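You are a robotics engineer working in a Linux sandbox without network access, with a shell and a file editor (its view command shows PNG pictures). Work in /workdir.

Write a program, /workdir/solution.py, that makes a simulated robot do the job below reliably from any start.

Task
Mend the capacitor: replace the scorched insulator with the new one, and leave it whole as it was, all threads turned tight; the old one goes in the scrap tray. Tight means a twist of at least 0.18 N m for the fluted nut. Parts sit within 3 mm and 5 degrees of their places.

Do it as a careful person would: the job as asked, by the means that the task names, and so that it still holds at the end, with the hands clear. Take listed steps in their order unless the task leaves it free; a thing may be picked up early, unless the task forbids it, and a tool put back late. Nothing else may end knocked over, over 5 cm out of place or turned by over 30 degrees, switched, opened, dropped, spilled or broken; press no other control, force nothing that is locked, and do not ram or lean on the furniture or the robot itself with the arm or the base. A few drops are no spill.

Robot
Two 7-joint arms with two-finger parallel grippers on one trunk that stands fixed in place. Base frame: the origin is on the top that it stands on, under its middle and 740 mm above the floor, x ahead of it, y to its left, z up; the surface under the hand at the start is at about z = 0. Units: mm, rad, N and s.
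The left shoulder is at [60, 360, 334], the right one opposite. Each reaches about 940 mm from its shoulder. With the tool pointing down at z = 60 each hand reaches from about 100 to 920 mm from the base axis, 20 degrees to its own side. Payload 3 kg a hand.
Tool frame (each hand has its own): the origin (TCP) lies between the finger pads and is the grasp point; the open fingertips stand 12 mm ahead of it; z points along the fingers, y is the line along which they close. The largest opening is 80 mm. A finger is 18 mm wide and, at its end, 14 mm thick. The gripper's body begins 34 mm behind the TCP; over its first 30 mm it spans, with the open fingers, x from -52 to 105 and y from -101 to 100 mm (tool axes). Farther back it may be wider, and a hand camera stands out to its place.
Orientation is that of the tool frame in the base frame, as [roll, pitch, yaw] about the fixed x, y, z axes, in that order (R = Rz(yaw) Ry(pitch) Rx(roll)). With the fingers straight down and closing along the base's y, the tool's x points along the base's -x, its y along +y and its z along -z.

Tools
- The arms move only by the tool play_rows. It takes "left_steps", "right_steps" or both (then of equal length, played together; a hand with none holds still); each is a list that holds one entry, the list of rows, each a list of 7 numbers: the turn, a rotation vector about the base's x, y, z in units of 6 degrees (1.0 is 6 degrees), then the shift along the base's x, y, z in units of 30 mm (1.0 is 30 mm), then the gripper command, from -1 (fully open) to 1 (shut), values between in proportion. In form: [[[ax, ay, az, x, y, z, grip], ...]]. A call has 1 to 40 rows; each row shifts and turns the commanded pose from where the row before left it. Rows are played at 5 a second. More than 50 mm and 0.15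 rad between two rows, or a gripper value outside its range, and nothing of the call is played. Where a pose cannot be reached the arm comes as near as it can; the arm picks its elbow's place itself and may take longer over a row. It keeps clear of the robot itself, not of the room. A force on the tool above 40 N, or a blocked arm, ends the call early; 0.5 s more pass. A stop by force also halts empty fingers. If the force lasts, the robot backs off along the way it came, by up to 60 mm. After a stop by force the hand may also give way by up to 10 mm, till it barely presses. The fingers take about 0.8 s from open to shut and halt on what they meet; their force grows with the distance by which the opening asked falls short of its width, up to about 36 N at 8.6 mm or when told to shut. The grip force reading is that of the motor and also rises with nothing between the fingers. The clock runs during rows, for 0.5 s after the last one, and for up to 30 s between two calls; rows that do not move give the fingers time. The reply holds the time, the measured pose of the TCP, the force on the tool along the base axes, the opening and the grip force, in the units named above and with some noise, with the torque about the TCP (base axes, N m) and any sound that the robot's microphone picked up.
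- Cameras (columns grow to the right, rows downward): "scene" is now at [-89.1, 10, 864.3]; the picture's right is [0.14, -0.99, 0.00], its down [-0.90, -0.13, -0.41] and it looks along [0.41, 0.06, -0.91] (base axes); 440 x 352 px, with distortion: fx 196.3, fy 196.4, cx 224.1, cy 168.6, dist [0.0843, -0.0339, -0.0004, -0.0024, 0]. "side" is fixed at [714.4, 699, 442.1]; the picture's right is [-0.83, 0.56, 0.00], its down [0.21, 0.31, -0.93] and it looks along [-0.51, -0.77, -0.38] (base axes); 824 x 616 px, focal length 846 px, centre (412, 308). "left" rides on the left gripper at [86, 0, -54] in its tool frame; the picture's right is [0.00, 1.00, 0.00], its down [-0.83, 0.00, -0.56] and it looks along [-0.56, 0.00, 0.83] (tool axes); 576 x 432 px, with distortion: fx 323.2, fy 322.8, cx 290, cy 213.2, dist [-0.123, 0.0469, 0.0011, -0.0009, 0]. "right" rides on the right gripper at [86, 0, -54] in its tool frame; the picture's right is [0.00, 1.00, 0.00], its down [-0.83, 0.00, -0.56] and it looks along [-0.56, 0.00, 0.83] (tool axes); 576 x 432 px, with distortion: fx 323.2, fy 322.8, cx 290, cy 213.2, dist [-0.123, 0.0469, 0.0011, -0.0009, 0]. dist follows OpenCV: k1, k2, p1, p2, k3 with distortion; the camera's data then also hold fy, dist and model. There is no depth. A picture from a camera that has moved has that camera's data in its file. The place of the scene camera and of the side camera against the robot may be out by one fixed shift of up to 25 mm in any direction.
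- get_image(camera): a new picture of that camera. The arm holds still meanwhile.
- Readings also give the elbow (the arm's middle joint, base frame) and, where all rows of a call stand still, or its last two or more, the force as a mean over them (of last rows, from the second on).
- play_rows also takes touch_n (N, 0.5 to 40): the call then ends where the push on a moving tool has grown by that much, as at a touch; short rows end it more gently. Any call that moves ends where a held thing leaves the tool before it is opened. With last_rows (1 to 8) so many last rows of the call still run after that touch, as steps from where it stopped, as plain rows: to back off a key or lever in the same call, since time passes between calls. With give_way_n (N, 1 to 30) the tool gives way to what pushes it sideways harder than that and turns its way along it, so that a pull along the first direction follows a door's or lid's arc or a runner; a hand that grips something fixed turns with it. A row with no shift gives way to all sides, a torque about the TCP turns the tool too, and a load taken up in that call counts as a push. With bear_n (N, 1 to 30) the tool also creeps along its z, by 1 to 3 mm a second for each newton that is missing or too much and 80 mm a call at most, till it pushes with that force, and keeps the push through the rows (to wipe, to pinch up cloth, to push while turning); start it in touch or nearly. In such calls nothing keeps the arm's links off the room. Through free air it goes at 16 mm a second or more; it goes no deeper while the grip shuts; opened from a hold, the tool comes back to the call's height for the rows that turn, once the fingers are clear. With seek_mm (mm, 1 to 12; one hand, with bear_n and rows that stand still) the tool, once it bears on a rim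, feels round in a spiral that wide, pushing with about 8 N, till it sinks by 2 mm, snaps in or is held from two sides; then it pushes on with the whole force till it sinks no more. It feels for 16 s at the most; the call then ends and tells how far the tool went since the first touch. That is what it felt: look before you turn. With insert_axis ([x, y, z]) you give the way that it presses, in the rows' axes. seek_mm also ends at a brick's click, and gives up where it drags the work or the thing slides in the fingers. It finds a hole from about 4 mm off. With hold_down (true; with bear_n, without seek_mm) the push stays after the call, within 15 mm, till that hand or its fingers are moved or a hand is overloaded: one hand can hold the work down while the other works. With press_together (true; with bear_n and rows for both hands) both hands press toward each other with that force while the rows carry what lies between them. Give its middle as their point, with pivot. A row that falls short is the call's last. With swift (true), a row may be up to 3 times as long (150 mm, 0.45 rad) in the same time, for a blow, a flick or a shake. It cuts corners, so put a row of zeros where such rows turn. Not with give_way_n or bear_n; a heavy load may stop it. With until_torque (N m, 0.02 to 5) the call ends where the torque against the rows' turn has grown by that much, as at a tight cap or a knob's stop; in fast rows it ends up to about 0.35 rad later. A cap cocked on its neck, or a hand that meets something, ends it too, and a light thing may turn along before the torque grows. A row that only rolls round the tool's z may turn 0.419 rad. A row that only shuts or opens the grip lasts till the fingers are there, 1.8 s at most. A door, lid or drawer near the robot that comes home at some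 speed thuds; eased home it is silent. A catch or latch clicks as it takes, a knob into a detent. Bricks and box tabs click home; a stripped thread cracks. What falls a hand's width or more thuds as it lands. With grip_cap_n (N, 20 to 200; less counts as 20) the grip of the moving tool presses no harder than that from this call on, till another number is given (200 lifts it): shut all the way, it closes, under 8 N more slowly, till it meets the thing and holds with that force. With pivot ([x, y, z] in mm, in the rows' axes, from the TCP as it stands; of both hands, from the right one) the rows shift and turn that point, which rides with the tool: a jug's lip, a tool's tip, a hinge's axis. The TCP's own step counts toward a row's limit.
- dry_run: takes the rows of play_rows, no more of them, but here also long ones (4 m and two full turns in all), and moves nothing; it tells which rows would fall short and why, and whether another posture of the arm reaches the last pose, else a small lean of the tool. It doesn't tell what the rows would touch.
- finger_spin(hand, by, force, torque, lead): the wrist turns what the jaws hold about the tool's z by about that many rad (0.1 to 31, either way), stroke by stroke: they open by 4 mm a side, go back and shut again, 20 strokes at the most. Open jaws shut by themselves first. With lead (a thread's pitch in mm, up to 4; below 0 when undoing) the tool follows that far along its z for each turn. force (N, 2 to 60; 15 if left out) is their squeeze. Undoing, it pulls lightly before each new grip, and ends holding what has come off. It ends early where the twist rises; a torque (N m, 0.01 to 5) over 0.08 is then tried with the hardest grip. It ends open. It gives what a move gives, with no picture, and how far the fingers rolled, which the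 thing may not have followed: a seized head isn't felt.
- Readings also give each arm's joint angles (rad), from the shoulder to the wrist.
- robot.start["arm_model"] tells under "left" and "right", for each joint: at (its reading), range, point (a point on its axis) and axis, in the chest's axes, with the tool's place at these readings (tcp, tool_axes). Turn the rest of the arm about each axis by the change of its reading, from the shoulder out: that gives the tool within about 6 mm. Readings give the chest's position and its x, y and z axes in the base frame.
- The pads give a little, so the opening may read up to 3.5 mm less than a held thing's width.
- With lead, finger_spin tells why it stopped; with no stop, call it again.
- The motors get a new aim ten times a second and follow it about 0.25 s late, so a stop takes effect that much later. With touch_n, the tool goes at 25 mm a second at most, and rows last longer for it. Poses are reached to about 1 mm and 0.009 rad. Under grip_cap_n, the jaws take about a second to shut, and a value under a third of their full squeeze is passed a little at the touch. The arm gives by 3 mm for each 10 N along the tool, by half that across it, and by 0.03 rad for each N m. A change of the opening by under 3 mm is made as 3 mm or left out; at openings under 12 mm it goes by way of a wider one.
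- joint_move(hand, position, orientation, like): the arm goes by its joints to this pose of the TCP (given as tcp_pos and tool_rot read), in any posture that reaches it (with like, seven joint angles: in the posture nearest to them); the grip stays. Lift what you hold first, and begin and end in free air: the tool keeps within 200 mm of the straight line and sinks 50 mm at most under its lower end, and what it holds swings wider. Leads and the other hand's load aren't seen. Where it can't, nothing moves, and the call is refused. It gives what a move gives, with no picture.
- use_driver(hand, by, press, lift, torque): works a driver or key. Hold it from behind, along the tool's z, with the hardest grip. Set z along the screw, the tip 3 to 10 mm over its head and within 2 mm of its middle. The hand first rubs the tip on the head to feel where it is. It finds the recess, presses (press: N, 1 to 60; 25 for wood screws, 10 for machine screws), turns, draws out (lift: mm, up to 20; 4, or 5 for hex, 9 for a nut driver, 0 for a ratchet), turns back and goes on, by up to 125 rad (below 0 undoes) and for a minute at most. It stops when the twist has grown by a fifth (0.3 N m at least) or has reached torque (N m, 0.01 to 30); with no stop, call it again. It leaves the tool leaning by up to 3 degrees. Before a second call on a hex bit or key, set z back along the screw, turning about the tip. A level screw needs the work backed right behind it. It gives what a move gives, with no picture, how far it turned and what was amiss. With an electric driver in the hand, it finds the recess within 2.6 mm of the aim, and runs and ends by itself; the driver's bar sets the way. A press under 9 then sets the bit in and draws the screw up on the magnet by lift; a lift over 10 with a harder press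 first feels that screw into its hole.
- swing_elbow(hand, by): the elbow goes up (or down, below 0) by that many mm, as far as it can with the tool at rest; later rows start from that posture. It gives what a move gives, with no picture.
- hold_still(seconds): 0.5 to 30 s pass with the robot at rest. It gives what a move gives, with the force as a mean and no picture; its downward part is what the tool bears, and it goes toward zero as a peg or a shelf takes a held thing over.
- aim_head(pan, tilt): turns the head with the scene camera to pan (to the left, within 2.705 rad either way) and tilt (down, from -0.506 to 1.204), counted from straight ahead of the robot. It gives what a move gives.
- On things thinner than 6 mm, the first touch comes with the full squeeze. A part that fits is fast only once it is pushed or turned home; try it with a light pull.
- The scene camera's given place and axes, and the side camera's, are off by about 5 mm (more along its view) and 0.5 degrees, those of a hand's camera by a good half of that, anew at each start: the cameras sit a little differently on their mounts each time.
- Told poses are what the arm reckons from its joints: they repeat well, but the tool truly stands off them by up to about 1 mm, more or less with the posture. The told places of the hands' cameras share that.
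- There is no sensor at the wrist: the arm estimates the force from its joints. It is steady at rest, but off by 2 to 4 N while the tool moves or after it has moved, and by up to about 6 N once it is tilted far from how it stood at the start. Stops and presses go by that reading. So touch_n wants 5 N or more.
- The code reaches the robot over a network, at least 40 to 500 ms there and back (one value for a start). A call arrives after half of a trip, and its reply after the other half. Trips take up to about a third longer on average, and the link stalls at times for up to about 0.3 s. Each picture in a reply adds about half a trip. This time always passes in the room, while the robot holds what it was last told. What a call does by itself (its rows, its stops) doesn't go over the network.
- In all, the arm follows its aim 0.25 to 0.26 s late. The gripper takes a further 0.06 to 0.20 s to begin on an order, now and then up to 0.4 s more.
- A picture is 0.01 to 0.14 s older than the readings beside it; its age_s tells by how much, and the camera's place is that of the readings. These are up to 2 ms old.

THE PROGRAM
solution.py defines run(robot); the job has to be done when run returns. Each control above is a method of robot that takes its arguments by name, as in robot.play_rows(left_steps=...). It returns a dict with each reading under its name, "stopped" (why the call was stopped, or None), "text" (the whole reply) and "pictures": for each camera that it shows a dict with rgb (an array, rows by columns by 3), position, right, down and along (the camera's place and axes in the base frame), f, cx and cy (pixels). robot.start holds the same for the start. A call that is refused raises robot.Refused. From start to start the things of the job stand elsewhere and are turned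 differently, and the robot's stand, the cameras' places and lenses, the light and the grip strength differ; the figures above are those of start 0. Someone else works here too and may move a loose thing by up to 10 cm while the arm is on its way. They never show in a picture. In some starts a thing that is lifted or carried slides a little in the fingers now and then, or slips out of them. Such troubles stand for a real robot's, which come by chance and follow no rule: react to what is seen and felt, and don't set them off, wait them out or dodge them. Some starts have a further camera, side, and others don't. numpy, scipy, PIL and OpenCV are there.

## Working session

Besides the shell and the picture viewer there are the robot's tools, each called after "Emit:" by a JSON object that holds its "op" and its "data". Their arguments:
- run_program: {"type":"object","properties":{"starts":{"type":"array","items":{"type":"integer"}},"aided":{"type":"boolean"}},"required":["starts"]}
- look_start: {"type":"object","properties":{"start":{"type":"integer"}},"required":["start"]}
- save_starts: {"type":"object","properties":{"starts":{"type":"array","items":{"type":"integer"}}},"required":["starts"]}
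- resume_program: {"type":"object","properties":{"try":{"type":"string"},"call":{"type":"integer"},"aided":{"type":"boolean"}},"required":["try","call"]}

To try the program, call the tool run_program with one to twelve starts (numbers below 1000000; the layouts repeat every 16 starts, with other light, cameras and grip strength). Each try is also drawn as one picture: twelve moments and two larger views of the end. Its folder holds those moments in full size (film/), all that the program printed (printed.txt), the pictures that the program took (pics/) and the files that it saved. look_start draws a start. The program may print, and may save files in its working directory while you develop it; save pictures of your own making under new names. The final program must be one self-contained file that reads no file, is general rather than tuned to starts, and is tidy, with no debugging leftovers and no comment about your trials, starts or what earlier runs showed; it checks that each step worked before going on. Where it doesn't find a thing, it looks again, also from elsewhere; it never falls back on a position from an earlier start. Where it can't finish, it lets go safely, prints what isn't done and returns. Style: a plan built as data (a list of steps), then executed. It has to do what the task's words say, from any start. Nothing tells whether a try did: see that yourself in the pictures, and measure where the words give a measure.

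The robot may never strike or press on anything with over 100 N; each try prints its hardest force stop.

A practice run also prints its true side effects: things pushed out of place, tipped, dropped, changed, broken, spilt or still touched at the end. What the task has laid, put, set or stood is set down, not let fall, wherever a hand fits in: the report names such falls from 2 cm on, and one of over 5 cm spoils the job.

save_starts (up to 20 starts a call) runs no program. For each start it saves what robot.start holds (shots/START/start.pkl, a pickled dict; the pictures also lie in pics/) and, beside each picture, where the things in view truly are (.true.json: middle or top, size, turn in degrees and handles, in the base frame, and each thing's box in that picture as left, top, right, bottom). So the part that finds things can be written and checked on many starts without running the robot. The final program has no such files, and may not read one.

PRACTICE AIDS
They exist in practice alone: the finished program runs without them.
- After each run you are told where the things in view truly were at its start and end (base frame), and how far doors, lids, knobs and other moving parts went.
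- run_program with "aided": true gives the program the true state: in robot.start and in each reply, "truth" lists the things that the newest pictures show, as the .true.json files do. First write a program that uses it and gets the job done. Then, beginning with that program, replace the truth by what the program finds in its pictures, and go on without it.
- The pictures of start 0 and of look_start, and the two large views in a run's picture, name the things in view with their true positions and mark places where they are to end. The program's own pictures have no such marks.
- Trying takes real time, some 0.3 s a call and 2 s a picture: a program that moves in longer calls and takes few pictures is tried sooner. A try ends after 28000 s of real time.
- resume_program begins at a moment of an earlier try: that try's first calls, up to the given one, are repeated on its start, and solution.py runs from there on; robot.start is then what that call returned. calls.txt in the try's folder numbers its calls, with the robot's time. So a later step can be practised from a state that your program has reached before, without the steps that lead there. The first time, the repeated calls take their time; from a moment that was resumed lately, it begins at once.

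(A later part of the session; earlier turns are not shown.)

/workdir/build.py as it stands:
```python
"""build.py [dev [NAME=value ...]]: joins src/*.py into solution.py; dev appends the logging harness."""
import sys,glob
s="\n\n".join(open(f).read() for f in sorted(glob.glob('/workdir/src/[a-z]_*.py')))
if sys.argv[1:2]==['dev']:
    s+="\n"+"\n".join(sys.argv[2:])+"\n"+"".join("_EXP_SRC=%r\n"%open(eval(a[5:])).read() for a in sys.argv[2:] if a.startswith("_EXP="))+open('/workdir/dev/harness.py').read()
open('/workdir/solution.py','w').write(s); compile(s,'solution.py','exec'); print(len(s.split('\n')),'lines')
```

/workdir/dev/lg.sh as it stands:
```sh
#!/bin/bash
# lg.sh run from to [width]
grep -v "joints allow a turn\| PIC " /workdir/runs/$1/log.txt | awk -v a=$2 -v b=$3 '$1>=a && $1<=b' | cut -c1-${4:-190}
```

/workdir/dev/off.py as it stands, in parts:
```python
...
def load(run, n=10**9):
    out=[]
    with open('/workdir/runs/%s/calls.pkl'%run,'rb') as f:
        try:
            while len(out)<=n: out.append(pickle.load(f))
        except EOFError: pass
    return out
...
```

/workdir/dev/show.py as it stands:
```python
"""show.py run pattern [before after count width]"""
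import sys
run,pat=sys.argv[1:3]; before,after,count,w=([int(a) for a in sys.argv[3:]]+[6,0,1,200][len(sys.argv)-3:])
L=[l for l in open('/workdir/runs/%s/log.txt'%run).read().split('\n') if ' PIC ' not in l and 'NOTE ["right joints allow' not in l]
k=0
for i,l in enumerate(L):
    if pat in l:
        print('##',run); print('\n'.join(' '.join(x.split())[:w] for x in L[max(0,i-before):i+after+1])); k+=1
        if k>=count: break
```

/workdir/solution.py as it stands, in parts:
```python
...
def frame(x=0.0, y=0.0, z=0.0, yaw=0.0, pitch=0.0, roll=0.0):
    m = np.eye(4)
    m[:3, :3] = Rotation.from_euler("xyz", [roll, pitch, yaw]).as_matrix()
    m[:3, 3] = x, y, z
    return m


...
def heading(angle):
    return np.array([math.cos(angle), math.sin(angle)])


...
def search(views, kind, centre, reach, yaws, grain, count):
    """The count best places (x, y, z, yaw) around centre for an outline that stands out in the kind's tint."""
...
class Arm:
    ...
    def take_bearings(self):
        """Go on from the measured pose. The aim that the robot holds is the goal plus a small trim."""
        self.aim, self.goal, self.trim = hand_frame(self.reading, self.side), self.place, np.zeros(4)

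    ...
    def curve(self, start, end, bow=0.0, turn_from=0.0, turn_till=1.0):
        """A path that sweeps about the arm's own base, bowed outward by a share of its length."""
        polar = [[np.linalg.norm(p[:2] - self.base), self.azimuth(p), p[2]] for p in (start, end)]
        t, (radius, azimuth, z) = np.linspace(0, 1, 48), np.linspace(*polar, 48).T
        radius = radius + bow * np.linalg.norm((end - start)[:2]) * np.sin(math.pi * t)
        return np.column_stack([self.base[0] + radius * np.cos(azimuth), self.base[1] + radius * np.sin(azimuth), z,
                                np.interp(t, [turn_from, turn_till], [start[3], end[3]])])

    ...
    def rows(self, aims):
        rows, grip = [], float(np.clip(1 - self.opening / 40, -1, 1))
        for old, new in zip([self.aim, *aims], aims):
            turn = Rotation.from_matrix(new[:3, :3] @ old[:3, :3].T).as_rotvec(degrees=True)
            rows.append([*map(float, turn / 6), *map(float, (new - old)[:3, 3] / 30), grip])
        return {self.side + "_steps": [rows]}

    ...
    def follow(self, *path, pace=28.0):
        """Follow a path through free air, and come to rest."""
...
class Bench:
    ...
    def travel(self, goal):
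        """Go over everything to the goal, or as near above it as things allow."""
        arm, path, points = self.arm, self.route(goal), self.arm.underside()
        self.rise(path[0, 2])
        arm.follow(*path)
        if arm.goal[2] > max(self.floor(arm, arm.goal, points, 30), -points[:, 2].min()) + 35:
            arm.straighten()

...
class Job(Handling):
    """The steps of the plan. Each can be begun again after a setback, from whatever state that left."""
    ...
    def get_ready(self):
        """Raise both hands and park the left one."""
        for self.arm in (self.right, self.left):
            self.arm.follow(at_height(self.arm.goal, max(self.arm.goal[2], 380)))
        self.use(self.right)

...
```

```bash
cd /workdir; S="python3 dev/show.py"; $S 019_start6 "no way to grip" 5 0 1 300; $S 019_start7 "not found" 2 0 2 ; $S 019_start7 "no room" 8 0 1 300; $S 019_start12 "fell short" 6 6 1 260; $S 019_start10 "not found" 3 0 1;  $S 019_start10 "no way" 5 0 1 300; $S 019_start13 "not found" 4 0 1; $S 019_start13 "no way" 10 0 1 250
```

```text
## 019_start6
123 200.6 dry: right hand would fall short: row 20, 21, 22, 23, 24, 25, 26 (row 20: the arm would meet the other arm; short by 7.0 mm and 0.035 rad; no clear posture reaches the last pose from here; it does with the tool turned by [0.262, 0.0, 0
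124 200.6 dry: right hand would fall short: row 20, 21, 22, 23, 24, 25, 26 (row 20: the arm would meet the other arm; short by 7.0 mm and 0.052 rad; no clear posture reaches the last pose from here; it does with the tool turned by [0.244, -0.07,
125 200.6 dry: right hand would fall short: row 20, 21, 22, 23, 24, 25, 26 (row 20: the arm would meet the other arm; short by 7.0 mm and 0.052 rad; no clear posture reaches the last pose from here; it does with the tool turned by [0.227, -0.122
126 200.6 dry: right hand would fall short: row 20, 21, 22, 23, 24, 25, 26 (row 20: the arm would meet the other arm; short by 7.0 mm and 0.07 rad; no clear posture reaches the last pose from here; it does with the tool turned by [-0.192, 0.175,
127 200.6 dry: right hand would fall short: row 20, 21, 22, 23, 24, 25, 26 (row 20: the arm would meet the other arm; short by 6.0 mm and 0.087 rad; no clear posture reaches the last pose from here; it does with the tool turned by [-0.14, 0.227,
127 200.6 SETBACK the right hand has no way to grip the second nut
## 019_start7
17 26.9 recognise(leaflet,(view,view,view,view),reach=420) -> True 0.91[576.4 101.0 -4.9 -1.662] 0.40[569.1 131.2 0.9 -1.665] TRUE d=[ 2.4 -4. ] dz=-5 dyaw=-0 tilt=0
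17 26.9 recognise(capacitor,(view,view,view,view),reach=420) -> False 0.45[531.8 -8.1 2.6 -2.991] 0.43[473.9 62.1 -2.5 -1.527]
17 26.9 SETBACK not found: capacitor
## 019_start7
29 46.6 recognise(leaflet,(view,view,view,view),reach=420) -> True 0.94[577.4 100.7 -4.8 -1.665] TRUE d=[ 3.4 -4.3] dz=-5 dyaw=-0 tilt=0
29 46.6 recognise(capacitor,(view,view,view,view),reach=420) -> False 0.44[474.1 40.6 -1.1 -1.516] 0.41[473.6 64.9 -0.6 -1.498]
29 46.6 SETBACK not found: capacitor
## 019_start7
173 287.7 JOINT_MOVE {'hand': 'right', 'position': [161.32237922308957, 197.73253974089948, 177.9339360890338], 'like': [1.3910878177136445, 0.421, 0.0, 2.133, 0.0, 0.794, 1.5130033141168362], 'orientation': [3.141592653589793, 0.0, 3.0196771571866012]} [] [160.9, 197.8, 178.5] 38.3 [1.52, 0.264, -0
173 287.7 travel([161.3 197.7 177.9 -0.122]) -> None at [160.9 197.8 178.5 -0.123] q [1.52, 0.26, -0.13, 2.15, 0.05, 0.72, 1.48]
174 287.7 recognise(capacitor,(view)) -> True 0.87[172.9 148.4 -0.0 1.774] TRUE d=[0.9 0.4] dz=-0 dyaw=1 tilt=0
176 292.0 feel(122.99) -> False at [163.1 197.3 122.8 -0.123] F [-0.1, 0.4, -0.2]
177 292.0 recognise(capacitor,(view)) -> True 0.89[172.6 148.1 0.3 1.776] TRUE d=[0.6 0.1] dz=0 dyaw=1 tilt=0
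179 294.0 settle([162.5 197.1 123.3 -0.122]) -> None e [-0.3 0.3 0.4 0.001] trim [-0.4 -0.2 0.2 0.000]
180 296.0 feel(89.30) -> False at [162.0 196.8 89.2 -0.123] F [0.4, 0.4, 0.1]
181 297.5 feel(83.30,pace=2) -> False at [161.9 197.0 83.1 -0.123] F [1.7, -0.2, 0.1]
183 297.5 SETBACK the hand has no room to turn the second nut
## 019_start12
116 239.5 touch_down(14.15,early=7.03) -> 0.45
118 242.8 feel(32.00,force=12) -> False at [54.8 135.9 32.2 3.536] F [0.5, 0.4, 0.0]
119 244.6 ===== take off second nut real 362 cpu 22
119 244.6 unscrew(second nut)
119 244.6 approach(second nut)
123 251.7 NOTE ['right hand out of reach, approached as far as the arm can: row 11 (row 11: the arm would meet the other arm; short by 9.0 mm and 0.0 rad)']
123 251.7 SETBACK the right arm fell short of its goal
123 251.7 recover()
123 251.7 unscrew(second nut)
123 251.7 approach(second nut)
126 254.7 NOTE ['right hand out of reach, approached as far as the arm can: row 1 (row 1: the arm would meet the other arm; short by 9.0 mm and 0.0 rad)']
126 254.7 SETBACK the right arm fell short of its goal
126 254.7 recover()
## 019_start10
46 76.7 recognise(capacitor,(view,view,view,view),reach=420) -> True 0.65[222.9 220.3 -1.0 -1.565] TRUE d=[-2.1 -0.7] dz=-1 dyaw=0 tilt=0
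46 76.7 recognise(scrap tray,(view,view,view,view),reach=420) -> True 0.63[385.9 2.8 -1.9 -1.649] 0.48[455.8 62.4 -0.3 -0.067] TRUE d=[-0.1 -0.2] dz=-2 dyaw=1 tilt=0
46 76.7 recognise(new insulator,(view,view,view,view),reach=420) -> False 0.73[566.9 29.2 0.3 -0.023] 0.70[490.6 238.0 14.1 -1.595]
46 76.7 SETBACK not found: new insulator
## 019_start10
274 456.0 take_up(clamp bridge) -> None hold [-0.5 0.0 -12.9 0.000 0.000 0.000] w 27.5 f 36.1
275 458.9 feel(115.31,pace=4,force=12) -> False at [223.2 221.4 115.0 1.590] F [0.4, 1.1, -0.5]
276 458.9 check_hold(view) -> True 0.86[-0.1 -0.3 -12.6 0.006 -0.005 0.001] hold [-0.1 -0.3 -12.6 0.006 -0.005 0.001] TRUE d=[-0.5 0.3] dz=0 dyaw=0 tilt=0
276 458.9 lay_aside(clamp bridge)
277 458.9 set_down([55.7 160.1 12.6 1.571])
280 463.6 REFUSED joint_move it found no way there; nothing moved
## 019_start13
44 67.3 recognise(leaflet,(view,view,view,view),reach=420) -> True 0.67[579.9 203.6 0.8 -1.661] TRUE d=[ 1.9 -3.4] dz=0 dyaw=-0 tilt=0
44 67.3 recognise(capacitor,(view,view,view,view),reach=420) -> False 0.66[300.7 153.0 -4.4 -1.920] 0.36[229.7 120.9 -1.0 -0.349] TRUE d=[-0.2 -0. ] dz=0 dyaw=-1 tilt=0
44 67.3 recognise(scrap tray,(view,view,view,view),reach=420) -> True 0.71[382.5 -167.1 -2.5 -1.839] 0.41[389.4 -142.5 -3.1 -1.838]
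44 67.3 recognise(new insulator,(view,view,view,view),reach=420) -> True 0.69[573.5 21.7 -1.8 -0.095] 0.65[504.7 225.8 21.4 -1.667] TRUE d=[-2.2 1.1] dz=-1 dyaw=-1 tilt=0
44 67.3 SETBACK not found: capacitor
## 019_start13
336 526.8 use(right)
336 526.8 approach(clamp bridge)
339 532.9 travel([559.9 -115.5 108.2 1.176]) -> None at [559.7 -116.0 118.7 1.180] q [0.33, 0.36, 0.12, 2.2, -0.08, 0.58, -0.67]
340 532.9 recognise(clamp bridge,(view)) -> True 0.95[559.8 -115.7 -0.3 1.175] TRUE d=[-0.2 0.3] dz=-0 dyaw=-1 tilt=0
342 537.6 feel(53.20) -> False at [559.6 -115.7 52.7 1.180] F [-0.9, 0.0, 1.3]
343 537.6 UNEXPECTED clamp bridge [497.0, -87.0, 5.0] yaw -110.0 tilt 0 was [ 560. -116. 5.]
343 537.6 recognise(clamp bridge,(view)) -> True 0.93[496.9 -85.8 -0.0 1.205] 0.29[434.0 -37.2 -0.0 1.981] TRUE d=[-0.1 1.2] dz=-0 dyaw=-1 tilt=0
343 537.6 hunt(clamp bridge)
346 542.2 travel([492.6 -135.7 260.0 1.485]) -> None at [492.3 -135.4 259.9 1.487] q [0.27, -0.09, 0.21, 2.37, 0.02, 0.86, -1.02]
347 542.2 recognise(clamp bridge,(view),reach=200) -> True 0.97[496.9 -86.9 -0.8 1.207] TRUE d=[-0.1 0.1] dz=-1 dyaw=-1 tilt=0
347 542.2 SETBACK the right hand has no way to grip the clamp bridge
```

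```bash
cd /workdir; S="python3 dev/show.py"; $S 019_start5 "did not shut on the term" 8 0 1 170; grep -n "SETBACK\|=====" runs/019_start5/log.txt | cut -c1-120 | sed -n 8,22p; $S 019_start5 "no way to grip the first" 6 0 1 170; $S 019_start10 "no way to get" 4 0 1 300;  $S 019_start8 "no way to look" 14 12 1 250; $S 019_start11 "slipped" 14 3 1 200; $S 019_start11 "fell short" 3 0 4 250
```

```text
114: 121  198.8 ===== take off second nut real 304 cpu 20
174: 193  318.0 ===== take off clamp bridge real 644 cpu 21
199: 217  352.7 ===== take off terminal plate real 692 cpu 21
260: 288  442.3 ===== scrap scorched insulator real 816 cpu 23
291: 318  485.0 ===== put on new insulator real 869 cpu 24
327: 347  520.5 ===== put on terminal plate real 918 cpu 25
364: 376  560.7 ===== put on clamp bridge real 971 cpu 26
401: 408  596.1 ===== put on first nut real 1033 cpu 28
415: 422  615.7  SETBACK the jaws did not shut on the first nut
433: 434  626.3   SETBACK the right hand has no way to grip the first nut
442: 437  628.0   SETBACK the right hand has no way to grip the first nut
451: 440  630.0   SETBACK the right hand has no way to grip the first nut
460: 443  631.8   SETBACK the right hand has no way to grip the first nut
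469: 446  633.5   SETBACK the right hand has no way to grip the first nut
## 019_start5
428 620.9 hunt(first nut)
430 623.7 travel([328.3 -151.1 260.0 1.250]) -> None at [328.1 -151.5 259.3 1.247] q [0.48, -0.57, 0.19, 2.81, 0.13, 0.89, -0.69]
431 623.7 recognise(first nut,(view),reach=200) -> True 0.97[385.0 -25.2 4.0 3.144] 0.97[386.1 -22.4 -0.0 3.144] TRUE d=[0.1 0.6] dz=-0 dyaw=0 tilt=0
431 623.7 hunt(first nut)
433 626.3 travel([354.7 -61.3 260.0 0.890]) -> None at [354.7 -61.6 258.9 0.887] q [0.43, -0.3, 0.36, 2.58, 0.15, 0.85, -0.21]
434 626.3 recognise(first nut,(view),reach=200) -> True 0.92[386.3 -22.4 -0.0 3.144] TRUE d=[0.3 0.6] dz=-0 dyaw=0 tilt=0
434 626.3 SETBACK the right hand has no way to grip the first nut
## 019_start8
273 575.2 dry: left hand would fall short: row 24, 25, 26 (row 24: the arm would meet the other arm; short by 31.0 mm and 0.105 rad; no clear posture reaches the last pose from here; it does with the tool turned by [-0.244, -0.087, 0.0] rad abou
274 575.2 dry: left hand would fall short: row 24, 25, 26 (row 24: the arm would meet the other arm; short by 18.0 mm and 0.052 rad; no clear posture reaches the last pose from here; it does with the tool turned by [-0.384, -0.349, 0.0] rad abou
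275 575.2 dry: left hand would fall short: row 24, 25, 26 (row 24: the arm would meet the other arm; short by 19.0 mm and 0.07 rad; no clear posture reaches the last pose from here; it does with the tool turned by [-0.227, -0.14, 0.0] rad about
279 593.5 JOINT_MOVE {'hand': 'left', 'position': [110.13945397875955, -143.65769174060148, 239.5], 'like': [1.4717887208956204, -0.003, 0.0, 2.33, 0.0, 0.813, -2.9113965862839652], 'orientation': [3.141592653589793, 0.0, -1.2415926535897928]} [] [42
279 593.5 travel([110.1 -143.7 239.5 -4.383]) -> None at [110.0 -143.4 239.6 -4.382] q [0.44, -0.0, 1.03, 2.33, 0.01, 0.81, -2.92]
280 593.5 recognise(new insulator,(view)) -> True 0.99[111.7 -144.5 23.7 -1.950] TRUE d=[ 1.7 -2.5] dz=1 dyaw=-1 tilt=0
281 593.5 dry: left hand would fall short: row 4, 5, 6, 7, 8, 9, 10, 11, 12, 13, 14, 15, 16, 17, 18, 19, 20, 21, 22, 23, 24 (row 4: the arm would meet the other arm; short by 3.0 mm and 0.052 rad; another posture of the arm reaches the last pose
282 593.5 dry: left hand would fall short: row 5, 6, 7, 8, 9, 10, 11, 12, 13, 14, 15, 16, 17, 18, 19, 20, 21, 22, 23, 24 (row 5: the arm would meet the other arm; short by 4.0 mm and 0.052 rad; another posture of the arm reaches the last pose)
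283 593.5 dry: left hand would fall short: row 4, 5, 6, 7, 8, 9, 10, 11, 12, 13, 14, 15, 16, 17, 18, 19, 20, 21, 22, 23, 24 (row 4: the arm would meet the other arm; short by 3.0 mm and 0.052 rad; another posture of the arm reaches the last pose
284 593.5 dry: left hand would fall short: row 5, 6, 7, 8, 9, 10, 11, 12, 13, 14, 15, 16, 17, 18, 19, 20, 21, 22, 23, 24 (row 5: the arm would meet the other arm; short by 4.0 mm and 0.052 rad; another posture of the arm reaches the last pose)
285 593.5 dry: left hand would fall short: row 4, 5, 6, 7, 8, 9, 10, 11, 12, 13, 14, 15, 16, 17, 18, 19, 20, 21, 22, 23, 24 (row 4: the arm would meet the other arm; short by 4.0 mm and 0.087 rad; another posture of the arm reaches the last pose
286 593.5 dry: left hand would fall short: row 4, 5, 6, 7, 8, 9, 10, 11, 12, 13, 14, 15, 16, 17, 18, 19, 20, 21, 22, 23, 24 (row 4: the arm would meet the other arm; short by 4.0 mm and 0.07 rad; another posture of the arm reaches the last pose)
287 593.5 dry: left hand would fall short: row 4, 5, 6, 7, 8, 9, 10, 11, 12, 13, 14, 15, 16, 17, 18, 19, 20, 21, 22, 23, 24 (row 4: the arm would meet the other arm; short by 3.0 mm and 0.07 rad; another posture of the arm reaches the last pose)
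288 593.5 dry: left hand would fall short: row 5, 6, 7, 8, 9, 10, 11, 12, 13, 14, 15, 16, 17, 18, 19, 20, 21, 22, 23, 24, 25 (row 5: the arm would meet the other arm; short by 4.0 mm and 0.07 rad; another posture of the arm reaches the last pose
288 593.5 SETBACK the left hand has no way to look from
288 593.5 recover()
288 593.5 fetch(new insulator)
288 593.5 use(left)
288 593.5 calibrate(new insulator)
290 600.9 NOTE ['left hand out of reach, approached as far as the arm can: row 1 (row 1: the arm would meet the other arm; short by 5.0 mm and 0.052 rad)']
290 600.9 SETBACK the left arm fell short of its goal
290 600.9 recover()
290 600.9 fetch(new insulator)
290 600.9 use(left)
290 600.9 calibrate(new insulator)
292 602.9 NOTE ['left hand out of reach, approached as far as the arm can: row 1 (row 1: the arm would meet the other arm; short by 15.0 mm and 0.017 rad)']
292 602.9 SETBACK the left arm fell short of its goal
## 019_start11
299 532.8 feel(28.70,pace=2) -> False at [154.7 -12.9 27.7 1.627] F [-0.8, -2.3, 2.6]
300 534.7 lift_off(new insulator)
300 534.7 take_up(new insulator) -> None hold [-0.0 0.0 -5.9 -3.142 0.000 0.000] w 53.2 f 35.4
301 536.9 feel(53.70,pace=4,force=12) -> False at [154.5 -13.0 53.4 1.627] F [-0.7, -0.1, -0.3]
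302 536.9 check_hold(view) -> True 0.95[0.1 0.1 -6.3 -3.145 0.005 0.000] hold [0.1 0.1 -6.3 -3.145 0.005 0.000] TRUE d=[-0.6 1.1] dz=-0 dyaw=-0 tilt=0
302 536.9 lower_onto_studs(new insulator)
302 536.9 sight_past_load(capacitor)
305 542.7 travel([340.1 188.0 150.0 1.231]) -> None at [340.6 187.5 150.1 1.229] q [1.2, 0.44, -0.11, 1.97, 0.07, 0.74, -0.18]
306 542.7 recognise(capacitor,(view)) -> True 0.89[249.8 247.8 0.0 1.226] TRUE d=[-0.2 1.8] dz=0 dyaw=-1 tilt=0
308 549.3 travel([249.8 247.9 113.3 4.371]) -> None at [249.3 248.2 113.5 4.367] q [0.83, 0.62, 0.47, 1.86, -0.4, 0.75, -2.85]
309 549.3 check_hold(view) -> True 0.86[0.1 0.1 -6.3 -3.145 0.005 0.000] hold [0.1 0.1 -6.3 -3.145 0.005 0.000] TRUE d=[0.4 0.1] dz=1 dyaw=-0 tilt=0
312 552.9 settle([249.8 247.8 105.3 4.371]) -> None e [0.6 -0.0 -0.3 0.002] trim [-0.2 0.2 -0.1 0.001]
313 555.2 feel(90.31,pace=1.50,force=6.50) -> True at [249.9 247.7 97.2 4.374] F [-0.4, -1.3, 3.9]
314 564.4 PLAY_ROWS {'bear_n': 8, 'seek_mm': 5} ["right joints allow a turn about the tool's z of: [5.585, -1.047]", 'the right tool went since the first touch: [0.6, -1.1, 0.0]', 'stopped in row 3 (r
314 564.4 SETBACK the new insulator slipped out of the fingers
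314 564.4 recover()
316 567.1 feel(61.02,force=12) -> True at [251.7 245.8 57.6 4.364] F [-1.4, -1.8, -0.1]
317 568.4 feel(61.02,pace=2,force=12) -> False at [251.6 245.4 57.9 4.358] F [0.3, 1.6, -5.4]
## 019_start11
314 564.4 recover()
316 567.1 feel(61.02,force=12) -> True at [251.7 245.8 57.6 4.364] F [-1.4, -1.8, -0.1]
317 568.4 feel(61.02,pace=2,force=12) -> False at [251.6 245.4 57.9 4.358] F [0.3, 1.6, -5.4]
318 569.8 SETBACK the right arm fell short of its goal
## 019_start11
317 568.4 feel(61.02,pace=2,force=12) -> False at [251.6 245.4 57.9 4.358] F [0.3, 1.6, -5.4]
318 569.8 SETBACK the right arm fell short of its goal
318 569.8 recover()
319 571.3 SETBACK the right arm fell short of its goal
## 019_start11
666 1169.2 ===== screw tight second nut real 2265 cpu 46
666 1169.2 approach(second nut)
670 1173.5 NOTE ['right hand out of reach, approached as far as the arm can: row 3 (row 3: the arm would meet the other arm; short by 6.0 mm and 0.0 rad)']
670 1173.5 SETBACK the right arm fell short of its goal
## 019_start11
670 1173.5 recover()
670 1173.5 approach(second nut)
673 1175.8 NOTE ['right hand out of reach, approached as far as the arm can: row 1 (row 1: the arm would meet the other arm; short by 5.0 mm and 0.0 rad)']
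673 1175.8 SETBACK the right arm fell short of its goal
```

```bash
cd /workdir; bash dev/lg.sh 019_start5 217 240 150; cat > /tmp/a.py <<'E'
exec(open('/workdir/dev/off.py').read())
c=load('019_start5',275)
for n in range(228,275):
    nm,k,r=c[n]
    if nm=='play_rows' and len(k['right_steps'][0])==1 and abs(k['right_steps'][0][0][5])<1e-3: print(n,k['right_steps'][0][0][6],r['right_width'],r['right_finger_force'],r['right_ft_force'],r['right_tcp_pos'],r['stopped'])
c=load('019_start11',320)
for n in range(313,320):
    nm,k,r=c[n]
    print(n,nm,r['right_tcp_pos'],r['right_width'],r['right_ft_force'],r['right_joint angles'],[l for l in r['text'].split('\n') if not l.startswith(('left','right_','chest','clock','right joints'))])
E
python3 /tmp/a.py; cat dev/kin.py | head -40
```

```text
 217  352.7 ===== take off terminal plate real 692 cpu 21
 217  352.7 approach(terminal plate)
 222  360.2  JOINT_MOVE {'hand': 'right', 'position': [190.23135818263847, 122.84835660005047, 160.67294857699684], 'like': [1.3070163636234202, 0.248
 222  360.2  travel([190.2 122.8 160.7 1.596]) -> None at [189.9 122.6 160.7 1.596] q [1.26, 0.14, 0.04, 2.4, -0.01, 0.61, -0.28]
 223  360.2  recognise(capacitor,(view)) -> True 0.92[190.1 123.0 -0.1 1.596] TRUE d=[ 0.1 -0. ] dz=-0 dyaw=-1 tilt=0
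 225  364.4  feel(105.59) -> False at [190.0 123.3 105.5 1.596] F [-0.1, 1.1, 0.4]
 226  364.4  recognise(capacitor,(view)) -> True 0.94[190.1 123.2 0.1 1.596] TRUE d=[0.1 0.2] dz=0 dyaw=-1 tilt=0
 227  365.3  settle([190.1 123.2 105.8 1.596]) -> None e [-0.1 0.0 -0.1 -0.000] trim [0.0 0.0 0.0 0.000]
 228  367.3  feel(71.76) -> False at [190.1 123.3 71.3 1.596] F [0.4, -0.4, 0.6]
 229  368.6  feel(65.76,pace=2) -> False at [190.0 122.9 64.8 1.596] F [-0.5, 1.0, 0.9]
 232  371.8 recover()
 233  372.6  feel(68.06,force=12) -> False at [190.0 123.0 67.5 1.596] F [2.2, 1.2, -0.1]
 234  373.8 approach(terminal plate)
 237  376.3  travel([190.1 123.2 160.8 1.596]) -> None at [190.2 123.1 160.4 1.596] q [1.23, 0.14, 0.08, 2.4, -0.02, 0.61, -0.27]
 238  376.3  recognise(capacitor,(view)) -> True 0.93[189.8 123.2 -0.2 1.594] TRUE d=[-0.2  0.2] dz=-0 dyaw=-1 tilt=0
 240  380.6  feel(105.51) -> False at [189.8 122.9 105.3 1.597] F [0.1, -0.5, 0.8]
230 1.0 53.2 37.0 [-0.4, 1.1, 0.9] [190.1, 123.0, 64.9] None
231 1.0 53.2 36.1 [-0.3, 1.0, 0.8] [190.1, 123.0, 64.9] None
232 -0.44999999999999996 58.0 0.0 [-0.5, 1.0, 1.0] [190.1, 123.0, 64.9] None
236 -0.44999999999999996 58.0 0.0 [-0.2, -0.1, -0.9] [190.0, 123.2, 85.4] None
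245 1.0 53.2 36.5 [0.4, 0.9, 1.0] [189.8, 122.5, 65.0] None
246 1.0 53.2 37.0 [0.4, 1.0, 1.0] [189.8, 122.5, 65.0] None
247 -0.44999999999999996 58.0 0.0 [0.4, 1.2, 0.9] [189.8, 122.5, 65.0] None
251 -0.44999999999999996 58.0 0.2 [-0.4, -0.7, 1.2] [189.7, 122.8, 84.6] None
261 1.0 53.2 36.8 [-0.4, -0.4, -0.3] [189.8, 122.8, 64.7] None
262 1.0 53.2 37.0 [-0.4, -0.3, -0.3] [189.8, 122.9, 64.8] None
263 -0.44999999999999996 58.0 0.1 [-0.5, -0.1, -0.5] [189.8, 122.9, 64.7] None
267 -0.44999999999999996 58.0 0.2 [0.8, 0.6, 2.6] [189.7, 122.5, 84.8] None
313 play_rows [249.9, 247.7, 97.2] 53.2 [-0.4, -1.3, 3.9] [0.834, 0.649, 0.463, 1.862, -0.419, 0.726, -2.841] ["stopped in row 7 (right hand): the force on the tool changed by as much as was asked; the commanded pose now lies on the row's line, as far along as the tool got"]
314 play_rows [250.6, 246.3, 54.2] 39.7 [-4.3, 0.2, -0.6] [0.857, 0.731, 0.426, 1.848, -0.475, 0.658, -2.791] ['the right tool went since the first touch: [0.6, -1.1, 0.0]', 'stopped in row 3 (right hand): the held thing left the tool; the commanded pose is now the measured one']
315 play_rows [251.9, 246.0, 55.1] 53.7 [-0.7, -1.2, 1.0] [0.85, 0.731, 0.429, 1.85, -0.473, 0.656, -2.801] []
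316 play_rows [251.7, 245.8, 57.6] 53.7 [-1.4, -1.8, -0.1] [0.848, 0.726, 0.433, 1.852, -0.473, 0.66, -2.801] ["stopped in row 2 (right hand): the force on the tool changed by as much as was asked; the commanded pose now lies on the row's line, as far along as the tool got"]
317 play_rows [251.6, 245.4, 57.9] 53.7 [0.3, 1.6, -5.4] [0.848, 0.728, 0.435, 1.847, -0.468, 0.674, -2.8] []
318 play_rows [252.9, 242.3, 65.7] 53.2 [2.0, -1.4, -19.3] [0.845, 0.705, 0.438, 1.857, -0.469, 0.693, -2.796] []
319 play_rows [252.2, 245.6, 84.4] 53.7 [-1.2, 1.3, 1.2] [0.808, 0.677, 0.475, 1.869, -0.433, 0.693, -2.829] []
import numpy as np, pickle
from scipy.spatial.transform import Rotation as Rot
def rotm(v): 
    import cv2
    return cv2.Rodrigues(np.asarray(v,float))[0]
def rotv(R): return Rot.from_matrix(R).as_rotvec()
def down(yaw,tilt=0.0):
    return rotm([0,0,yaw])@np.diag([-1.,1,-1])@rotm([0,tilt,0])
class Kin:
    def __init__(s,m,chest):
        s.q0=np.array(m['at']); s.lim=np.array(m['range']); s.pt=np.array(m['point'])+chest
        s.ax=np.array(m['axis']); s.ax/=np.linalg.norm(s.ax,axis=1)[:,None]
        s.tcp=np.array(m['tcp'])+chest; s.R0=np.array(m['tool_axes']).T
    def fk(s,q):
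        R=np.eye(3); t=np.zeros(3); P=[];A=[]
        for i in range(7):
            P.append(R@s.pt[i]+t); A.append(R@s.ax[i])
            E=rotm(s.ax[i]*(q[i]-s.q0[i])); t=t+R@(s.pt[i]-E@s.pt[i]); R=R@E
        p=R@s.tcp+t; P=np.array(P);A=np.array(A)
        return p,R@s.R0,np.vstack([np.cross(A,p-P).T/1000,A.T]),P
    def track(s,q,p1,R1,n=30,W=None):
        q=np.array(q,float); p0,R0,_,_=s.fk(q); w=rotv(R1@R0.T)
        for k in range(1,n+1):
            for it in range(2):
                p,R,J,_=s.fk(q)
                e=np.r_[(p0+(p1-p0)*k/n-p)/1000,rotv(rotm(w*k/n)@R0@R.T)]
                q=q+np.linalg.pinv(J)@e
        return q
    def ik(s,p1,R1,q,free):
        q=np.array(q,float)
        for it in range(60):
            p,R,J,_=s.fk(q); e=np.r_[(p1-p)/1000,rotv(R1@R.T)]
            if np.abs(e).max()<1e-4: return q
            J=J[:,free]; d=J.T@np.linalg.solve(J@J.T+1e-5*np.eye(6),e); q[free]+=d*min(1,0.4/np.abs(d).max())
        return None
```

```bash
cd /workdir; ls pics; cat > /tmp/a.py <<'E'
import cv2,numpy as np
im=cv2.imread('/workdir/runs/019_start12/film.png'); a=im[600:1000,:640]
im=cv2.imread('/workdir/runs/019_start8/film.png'); b=im[600:1000,:640]
cv2.imwrite('/tmp/o.png',np.hstack([a,b]))
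E
python3 /tmp/a.py
```

```text
layouts.png
m10.png
m10b.png
m13.png
m5.png
m7.png
o.png
```

View /workdir/pics/layouts.png

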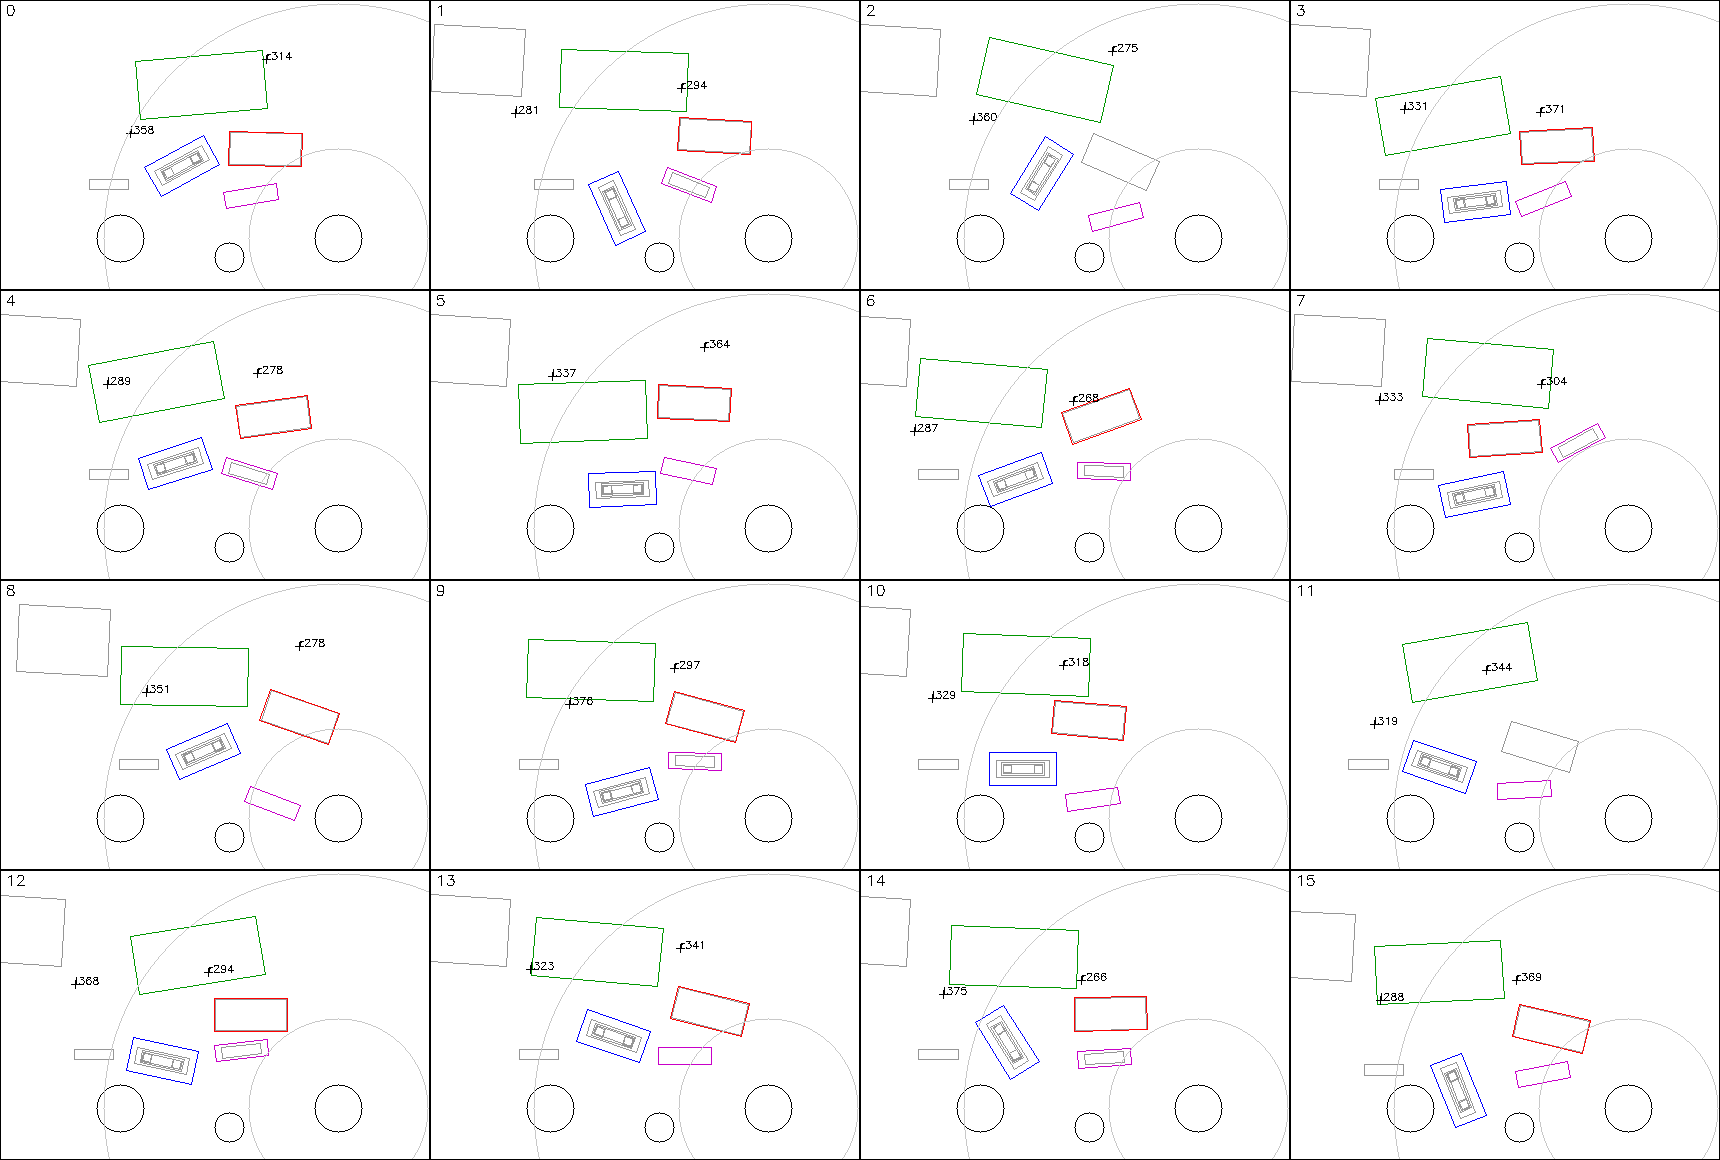

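```bash
cd /workdir; python3 - <<'E'
import pickle,numpy as np
s=pickle.load(open('shots/0/start.pkl','rb')); m=s['arm_model']['right']
np.set_printoptions(suppress=True,precision=3,linewidth=150)
for k,v in m.items(): print(k,np.array(v).tolist())
E
cat > dev/e30.py <<'E'
import pickle
def run(robot):
    job=Job(robot); job.get_ready(); R,L=job.right,job.left
    for pan,tilt in ((1.5,0.6),(2.4,0.6),(-1.4,0.7)):
        robot.aim_head(pan=pan,tilt=tilt); p=robot.get_image(camera='scene')['pictures']['scene']
        cv2.imwrite('scene%.1f.png'%pan,p['rgb'][...,::-1])
    robot.aim_head(pan=0.14,tilt=1.145)
    job.travel(np.array([380,30,380,1.0])); R.follow(np.array([380,30,300,1.0])); 
    out=[]
    def probe(tag,centre,phi,r0,step,z,yaw,pitch):
        pts=[np.array([*(centre+(r0-step*k)*heading(phi)),z,yaw,pitch]) for k in range(32)]
        a=np.array([*R.goal,0]); mid=np.array([*(pts[0][:2]*0.5+0.5*np.array([380,30])),z,yaw,pitch])
        way=[*np.linspace(a,mid,6)[1:],*np.linspace(mid,pts[0],3)[1:-1],*pts]
        t=robot.dry_run(**R.rows([frame(*p) for p in way]))['text']
        m=re.search(r"fall short: row (\d+).*?\(row \d+: (.*?); short by ([\d.]+) mm and ([\d.]+)",t)
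        k=int(m.group(1))-1 if m else None
        out.append((tag,phi,z,yaw,pitch,None if k is None else k-6,way[-1 if k is None else k],m and m.group(2),m and float(m.group(3)),t))
    def around_left(tag,zs,yaws):
        for phi in (-1.7,-1.3,-0.9,-0.5,-0.1):
            for z in zs:
                for yaw in yaws: probe(tag,L.base,phi,300,6,z,yaw,0)
    around_left('left1',(15,85,130,180,260,400),np.arange(8)*math.pi/4-1.6)
    for phi in (-0.5,0,0.5,1.0,1.4):
        for z in (15,100,260):
            for yaw in np.arange(8)*math.pi/4-1.6: probe('mast',np.zeros(2),phi,230,6,z,yaw,0)
    for phi in (0.0,0.6,1.2):
        for z in (15,60,130,260):
            for rel in (-1.57,0,1.57,2.6):
                for pitch in (-0.25,0,0.25,0.5): probe('own',R.base,phi,370,7,z,phi+rel,pitch)
    pickle.dump(out,open('probe.pkl','wb'))
    print(L.reading['left_joint angles'])
    for tag,az,r,z in (('left2',1.9,560,200),('left3',1.3,640,330)):
        L.reading=R.reading; L.take_bearings(); g=np.array([*L.base+r*heading(az),z,az]); L.follow(*L.curve(L.goal,g)); 
        print(tag,L.reading['left_joint angles'])
        around_left(tag,(85,180,260),np.arange(4)*math.pi/2-1.6+math.pi/4)
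        pickle.dump(out,open('probe.pkl','wb'))
E
python3 build.py >/dev/null; cat dev/e30.py >> solution.py
```

```text
at [0.32411, 0.29618, 0.06388, 1.72072, -0.01972, 1.12556, 0.39392]
range [[-2.86234, 2.86234], [-1.72788, 1.72788], [-2.86234, 2.86234], [0.10472, 3.03687], [-2.86234, 2.86234], [-0.57596, 3.12414], [-3.64774, 2.07694]]
point [[60.0, -360.0, 0.0], [60.0, -360.0, 0.0], [147.5, -330.6, 302.3], [220.4, -300.6, 278.2], [573.9, -155.5, 187.2], [573.9, -155.5, 187.2], [655.1, -121.6, 80.1]]
axis [[0.0, 0.0, 1.0], [-0.3184, 0.948, 0.0], [0.2768, 0.093, 0.9564], [-0.3756, 0.9266, 0.0186], [0.8332, 0.3464, -0.431], [-0.3836, 0.9235, 0.0008], [-0.0007, 0.0006, -1.0]]
slides [False, False, False, False, False, False, False]
tcp [655.0, -121.6, -19.9]
tool_axes [[-1.0, 0.0003, 0.0007], [0.0003, 1.0, 0.0006], [-0.0007, 0.0006, -1.0]]
```

Emit:
{"op": "run_program", "data": {"starts": [0], "aided": true}}

```text
start 0: the program crashed; ended at 279 s after 628 calls; force stops 0; side effects: none; picture: runs/020_start0/film.png
truly, at the start (base frame, mm): capacitor chassis middle [302.0, 158.0, 46.0], turned -61.0 degrees; stand-off middle [278.0, 202.0, 28.0], turned -61.0 degrees; stand-off middle [326.0, 114.0, 28.0], turned -61.0 degrees; lower plate middle [302.0, 158.0, 45.0], turned -61.0 degrees; new insulator middle [202.0, -71.0, 25.0], turned -80.0 degrees; terminal plate middle [302.0, 158.0, 72.0], turned -61.0 degrees; clamp bridge middle [302.0, 158.0, 64.0], turned -61.0 degrees; fluted nut middle [278.0, 202.0, 76.0], turned -61.0 degrees; fluted nut middle [326.0, 114.0, 76.0], turned -61.0 degrees; scorched insulator middle [302.0, 158.0, 50.0], turned -61.0 degrees; scrap top [357.0, -118.0, 4.0], turned -91.0 degrees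; leaflet middle [570.0, 94.0, 133.0], turned -85.0 degrees; plate rest middle [240.0, 400.0, 11.0], turned -90.0 degrees; scrap tray middle [357.0, -118.0, 18.0], turned -91.0 degrees
truly, at the end (base frame, mm): capacitor chassis middle [302.0, 158.0, 46.0], turned -61.0 degrees; stand-off middle [278.0, 202.0, 28.0], turned -61.0 degrees; stand-off middle [326.0, 114.0, 28.0], turned -61.0 degrees; lower plate middle [302.0, 158.0, 45.0], turned -61.0 degrees; new insulator middle [202.0, -71.0, 25.0], turned -80.0 degrees; terminal plate middle [302.0, 158.0, 72.0], turned -61.0 degrees; clamp bridge middle [302.0, 158.0, 64.0], turned -61.0 degrees; fluted nut middle [278.0, 202.0, 76.0], turned -61.0 degrees; fluted nut middle [326.0, 114.0, 76.0], turned -61.0 degrees; scorched insulator middle [302.0, 158.0, 50.0], turned -61.0 degrees; scrap top [357.0, -118.0, 4.0], turned -91.0 degrees; leaflet middle [570.0, 94.0, 133.0], turned -85.0 degrees; scrap tray middle [357.0, -118.0, 18.0], turned -91.0 degrees; insulator rest middle [202.0, -71.0, 11.0], turned -80.0 degrees
[-1.85, -0.126, -0.047, 2.039, -0.005, 1.227, 0.005]
left2 [-1.801, 0.208, -0.099, 2.168, 0.031, 0.766, -0.019]
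Traceback (most recent call last):
  File "solution.py", line 1679, in run
    L.reading=R.reading; L.take_bearings(); g=np.array([*L.base+r*heading(az),z,az]); L.follow(*L.curve(L.goal,g));
                                                                                      ~~~~~~~~^^^^^^^^^^^^^^^^^^^^
  File "solution.py", line 714, in follow
    raise Setback(f"the {self.side} arm fell short of its goal")
<run_path>.Setback: the left arm fell short of its goal
```

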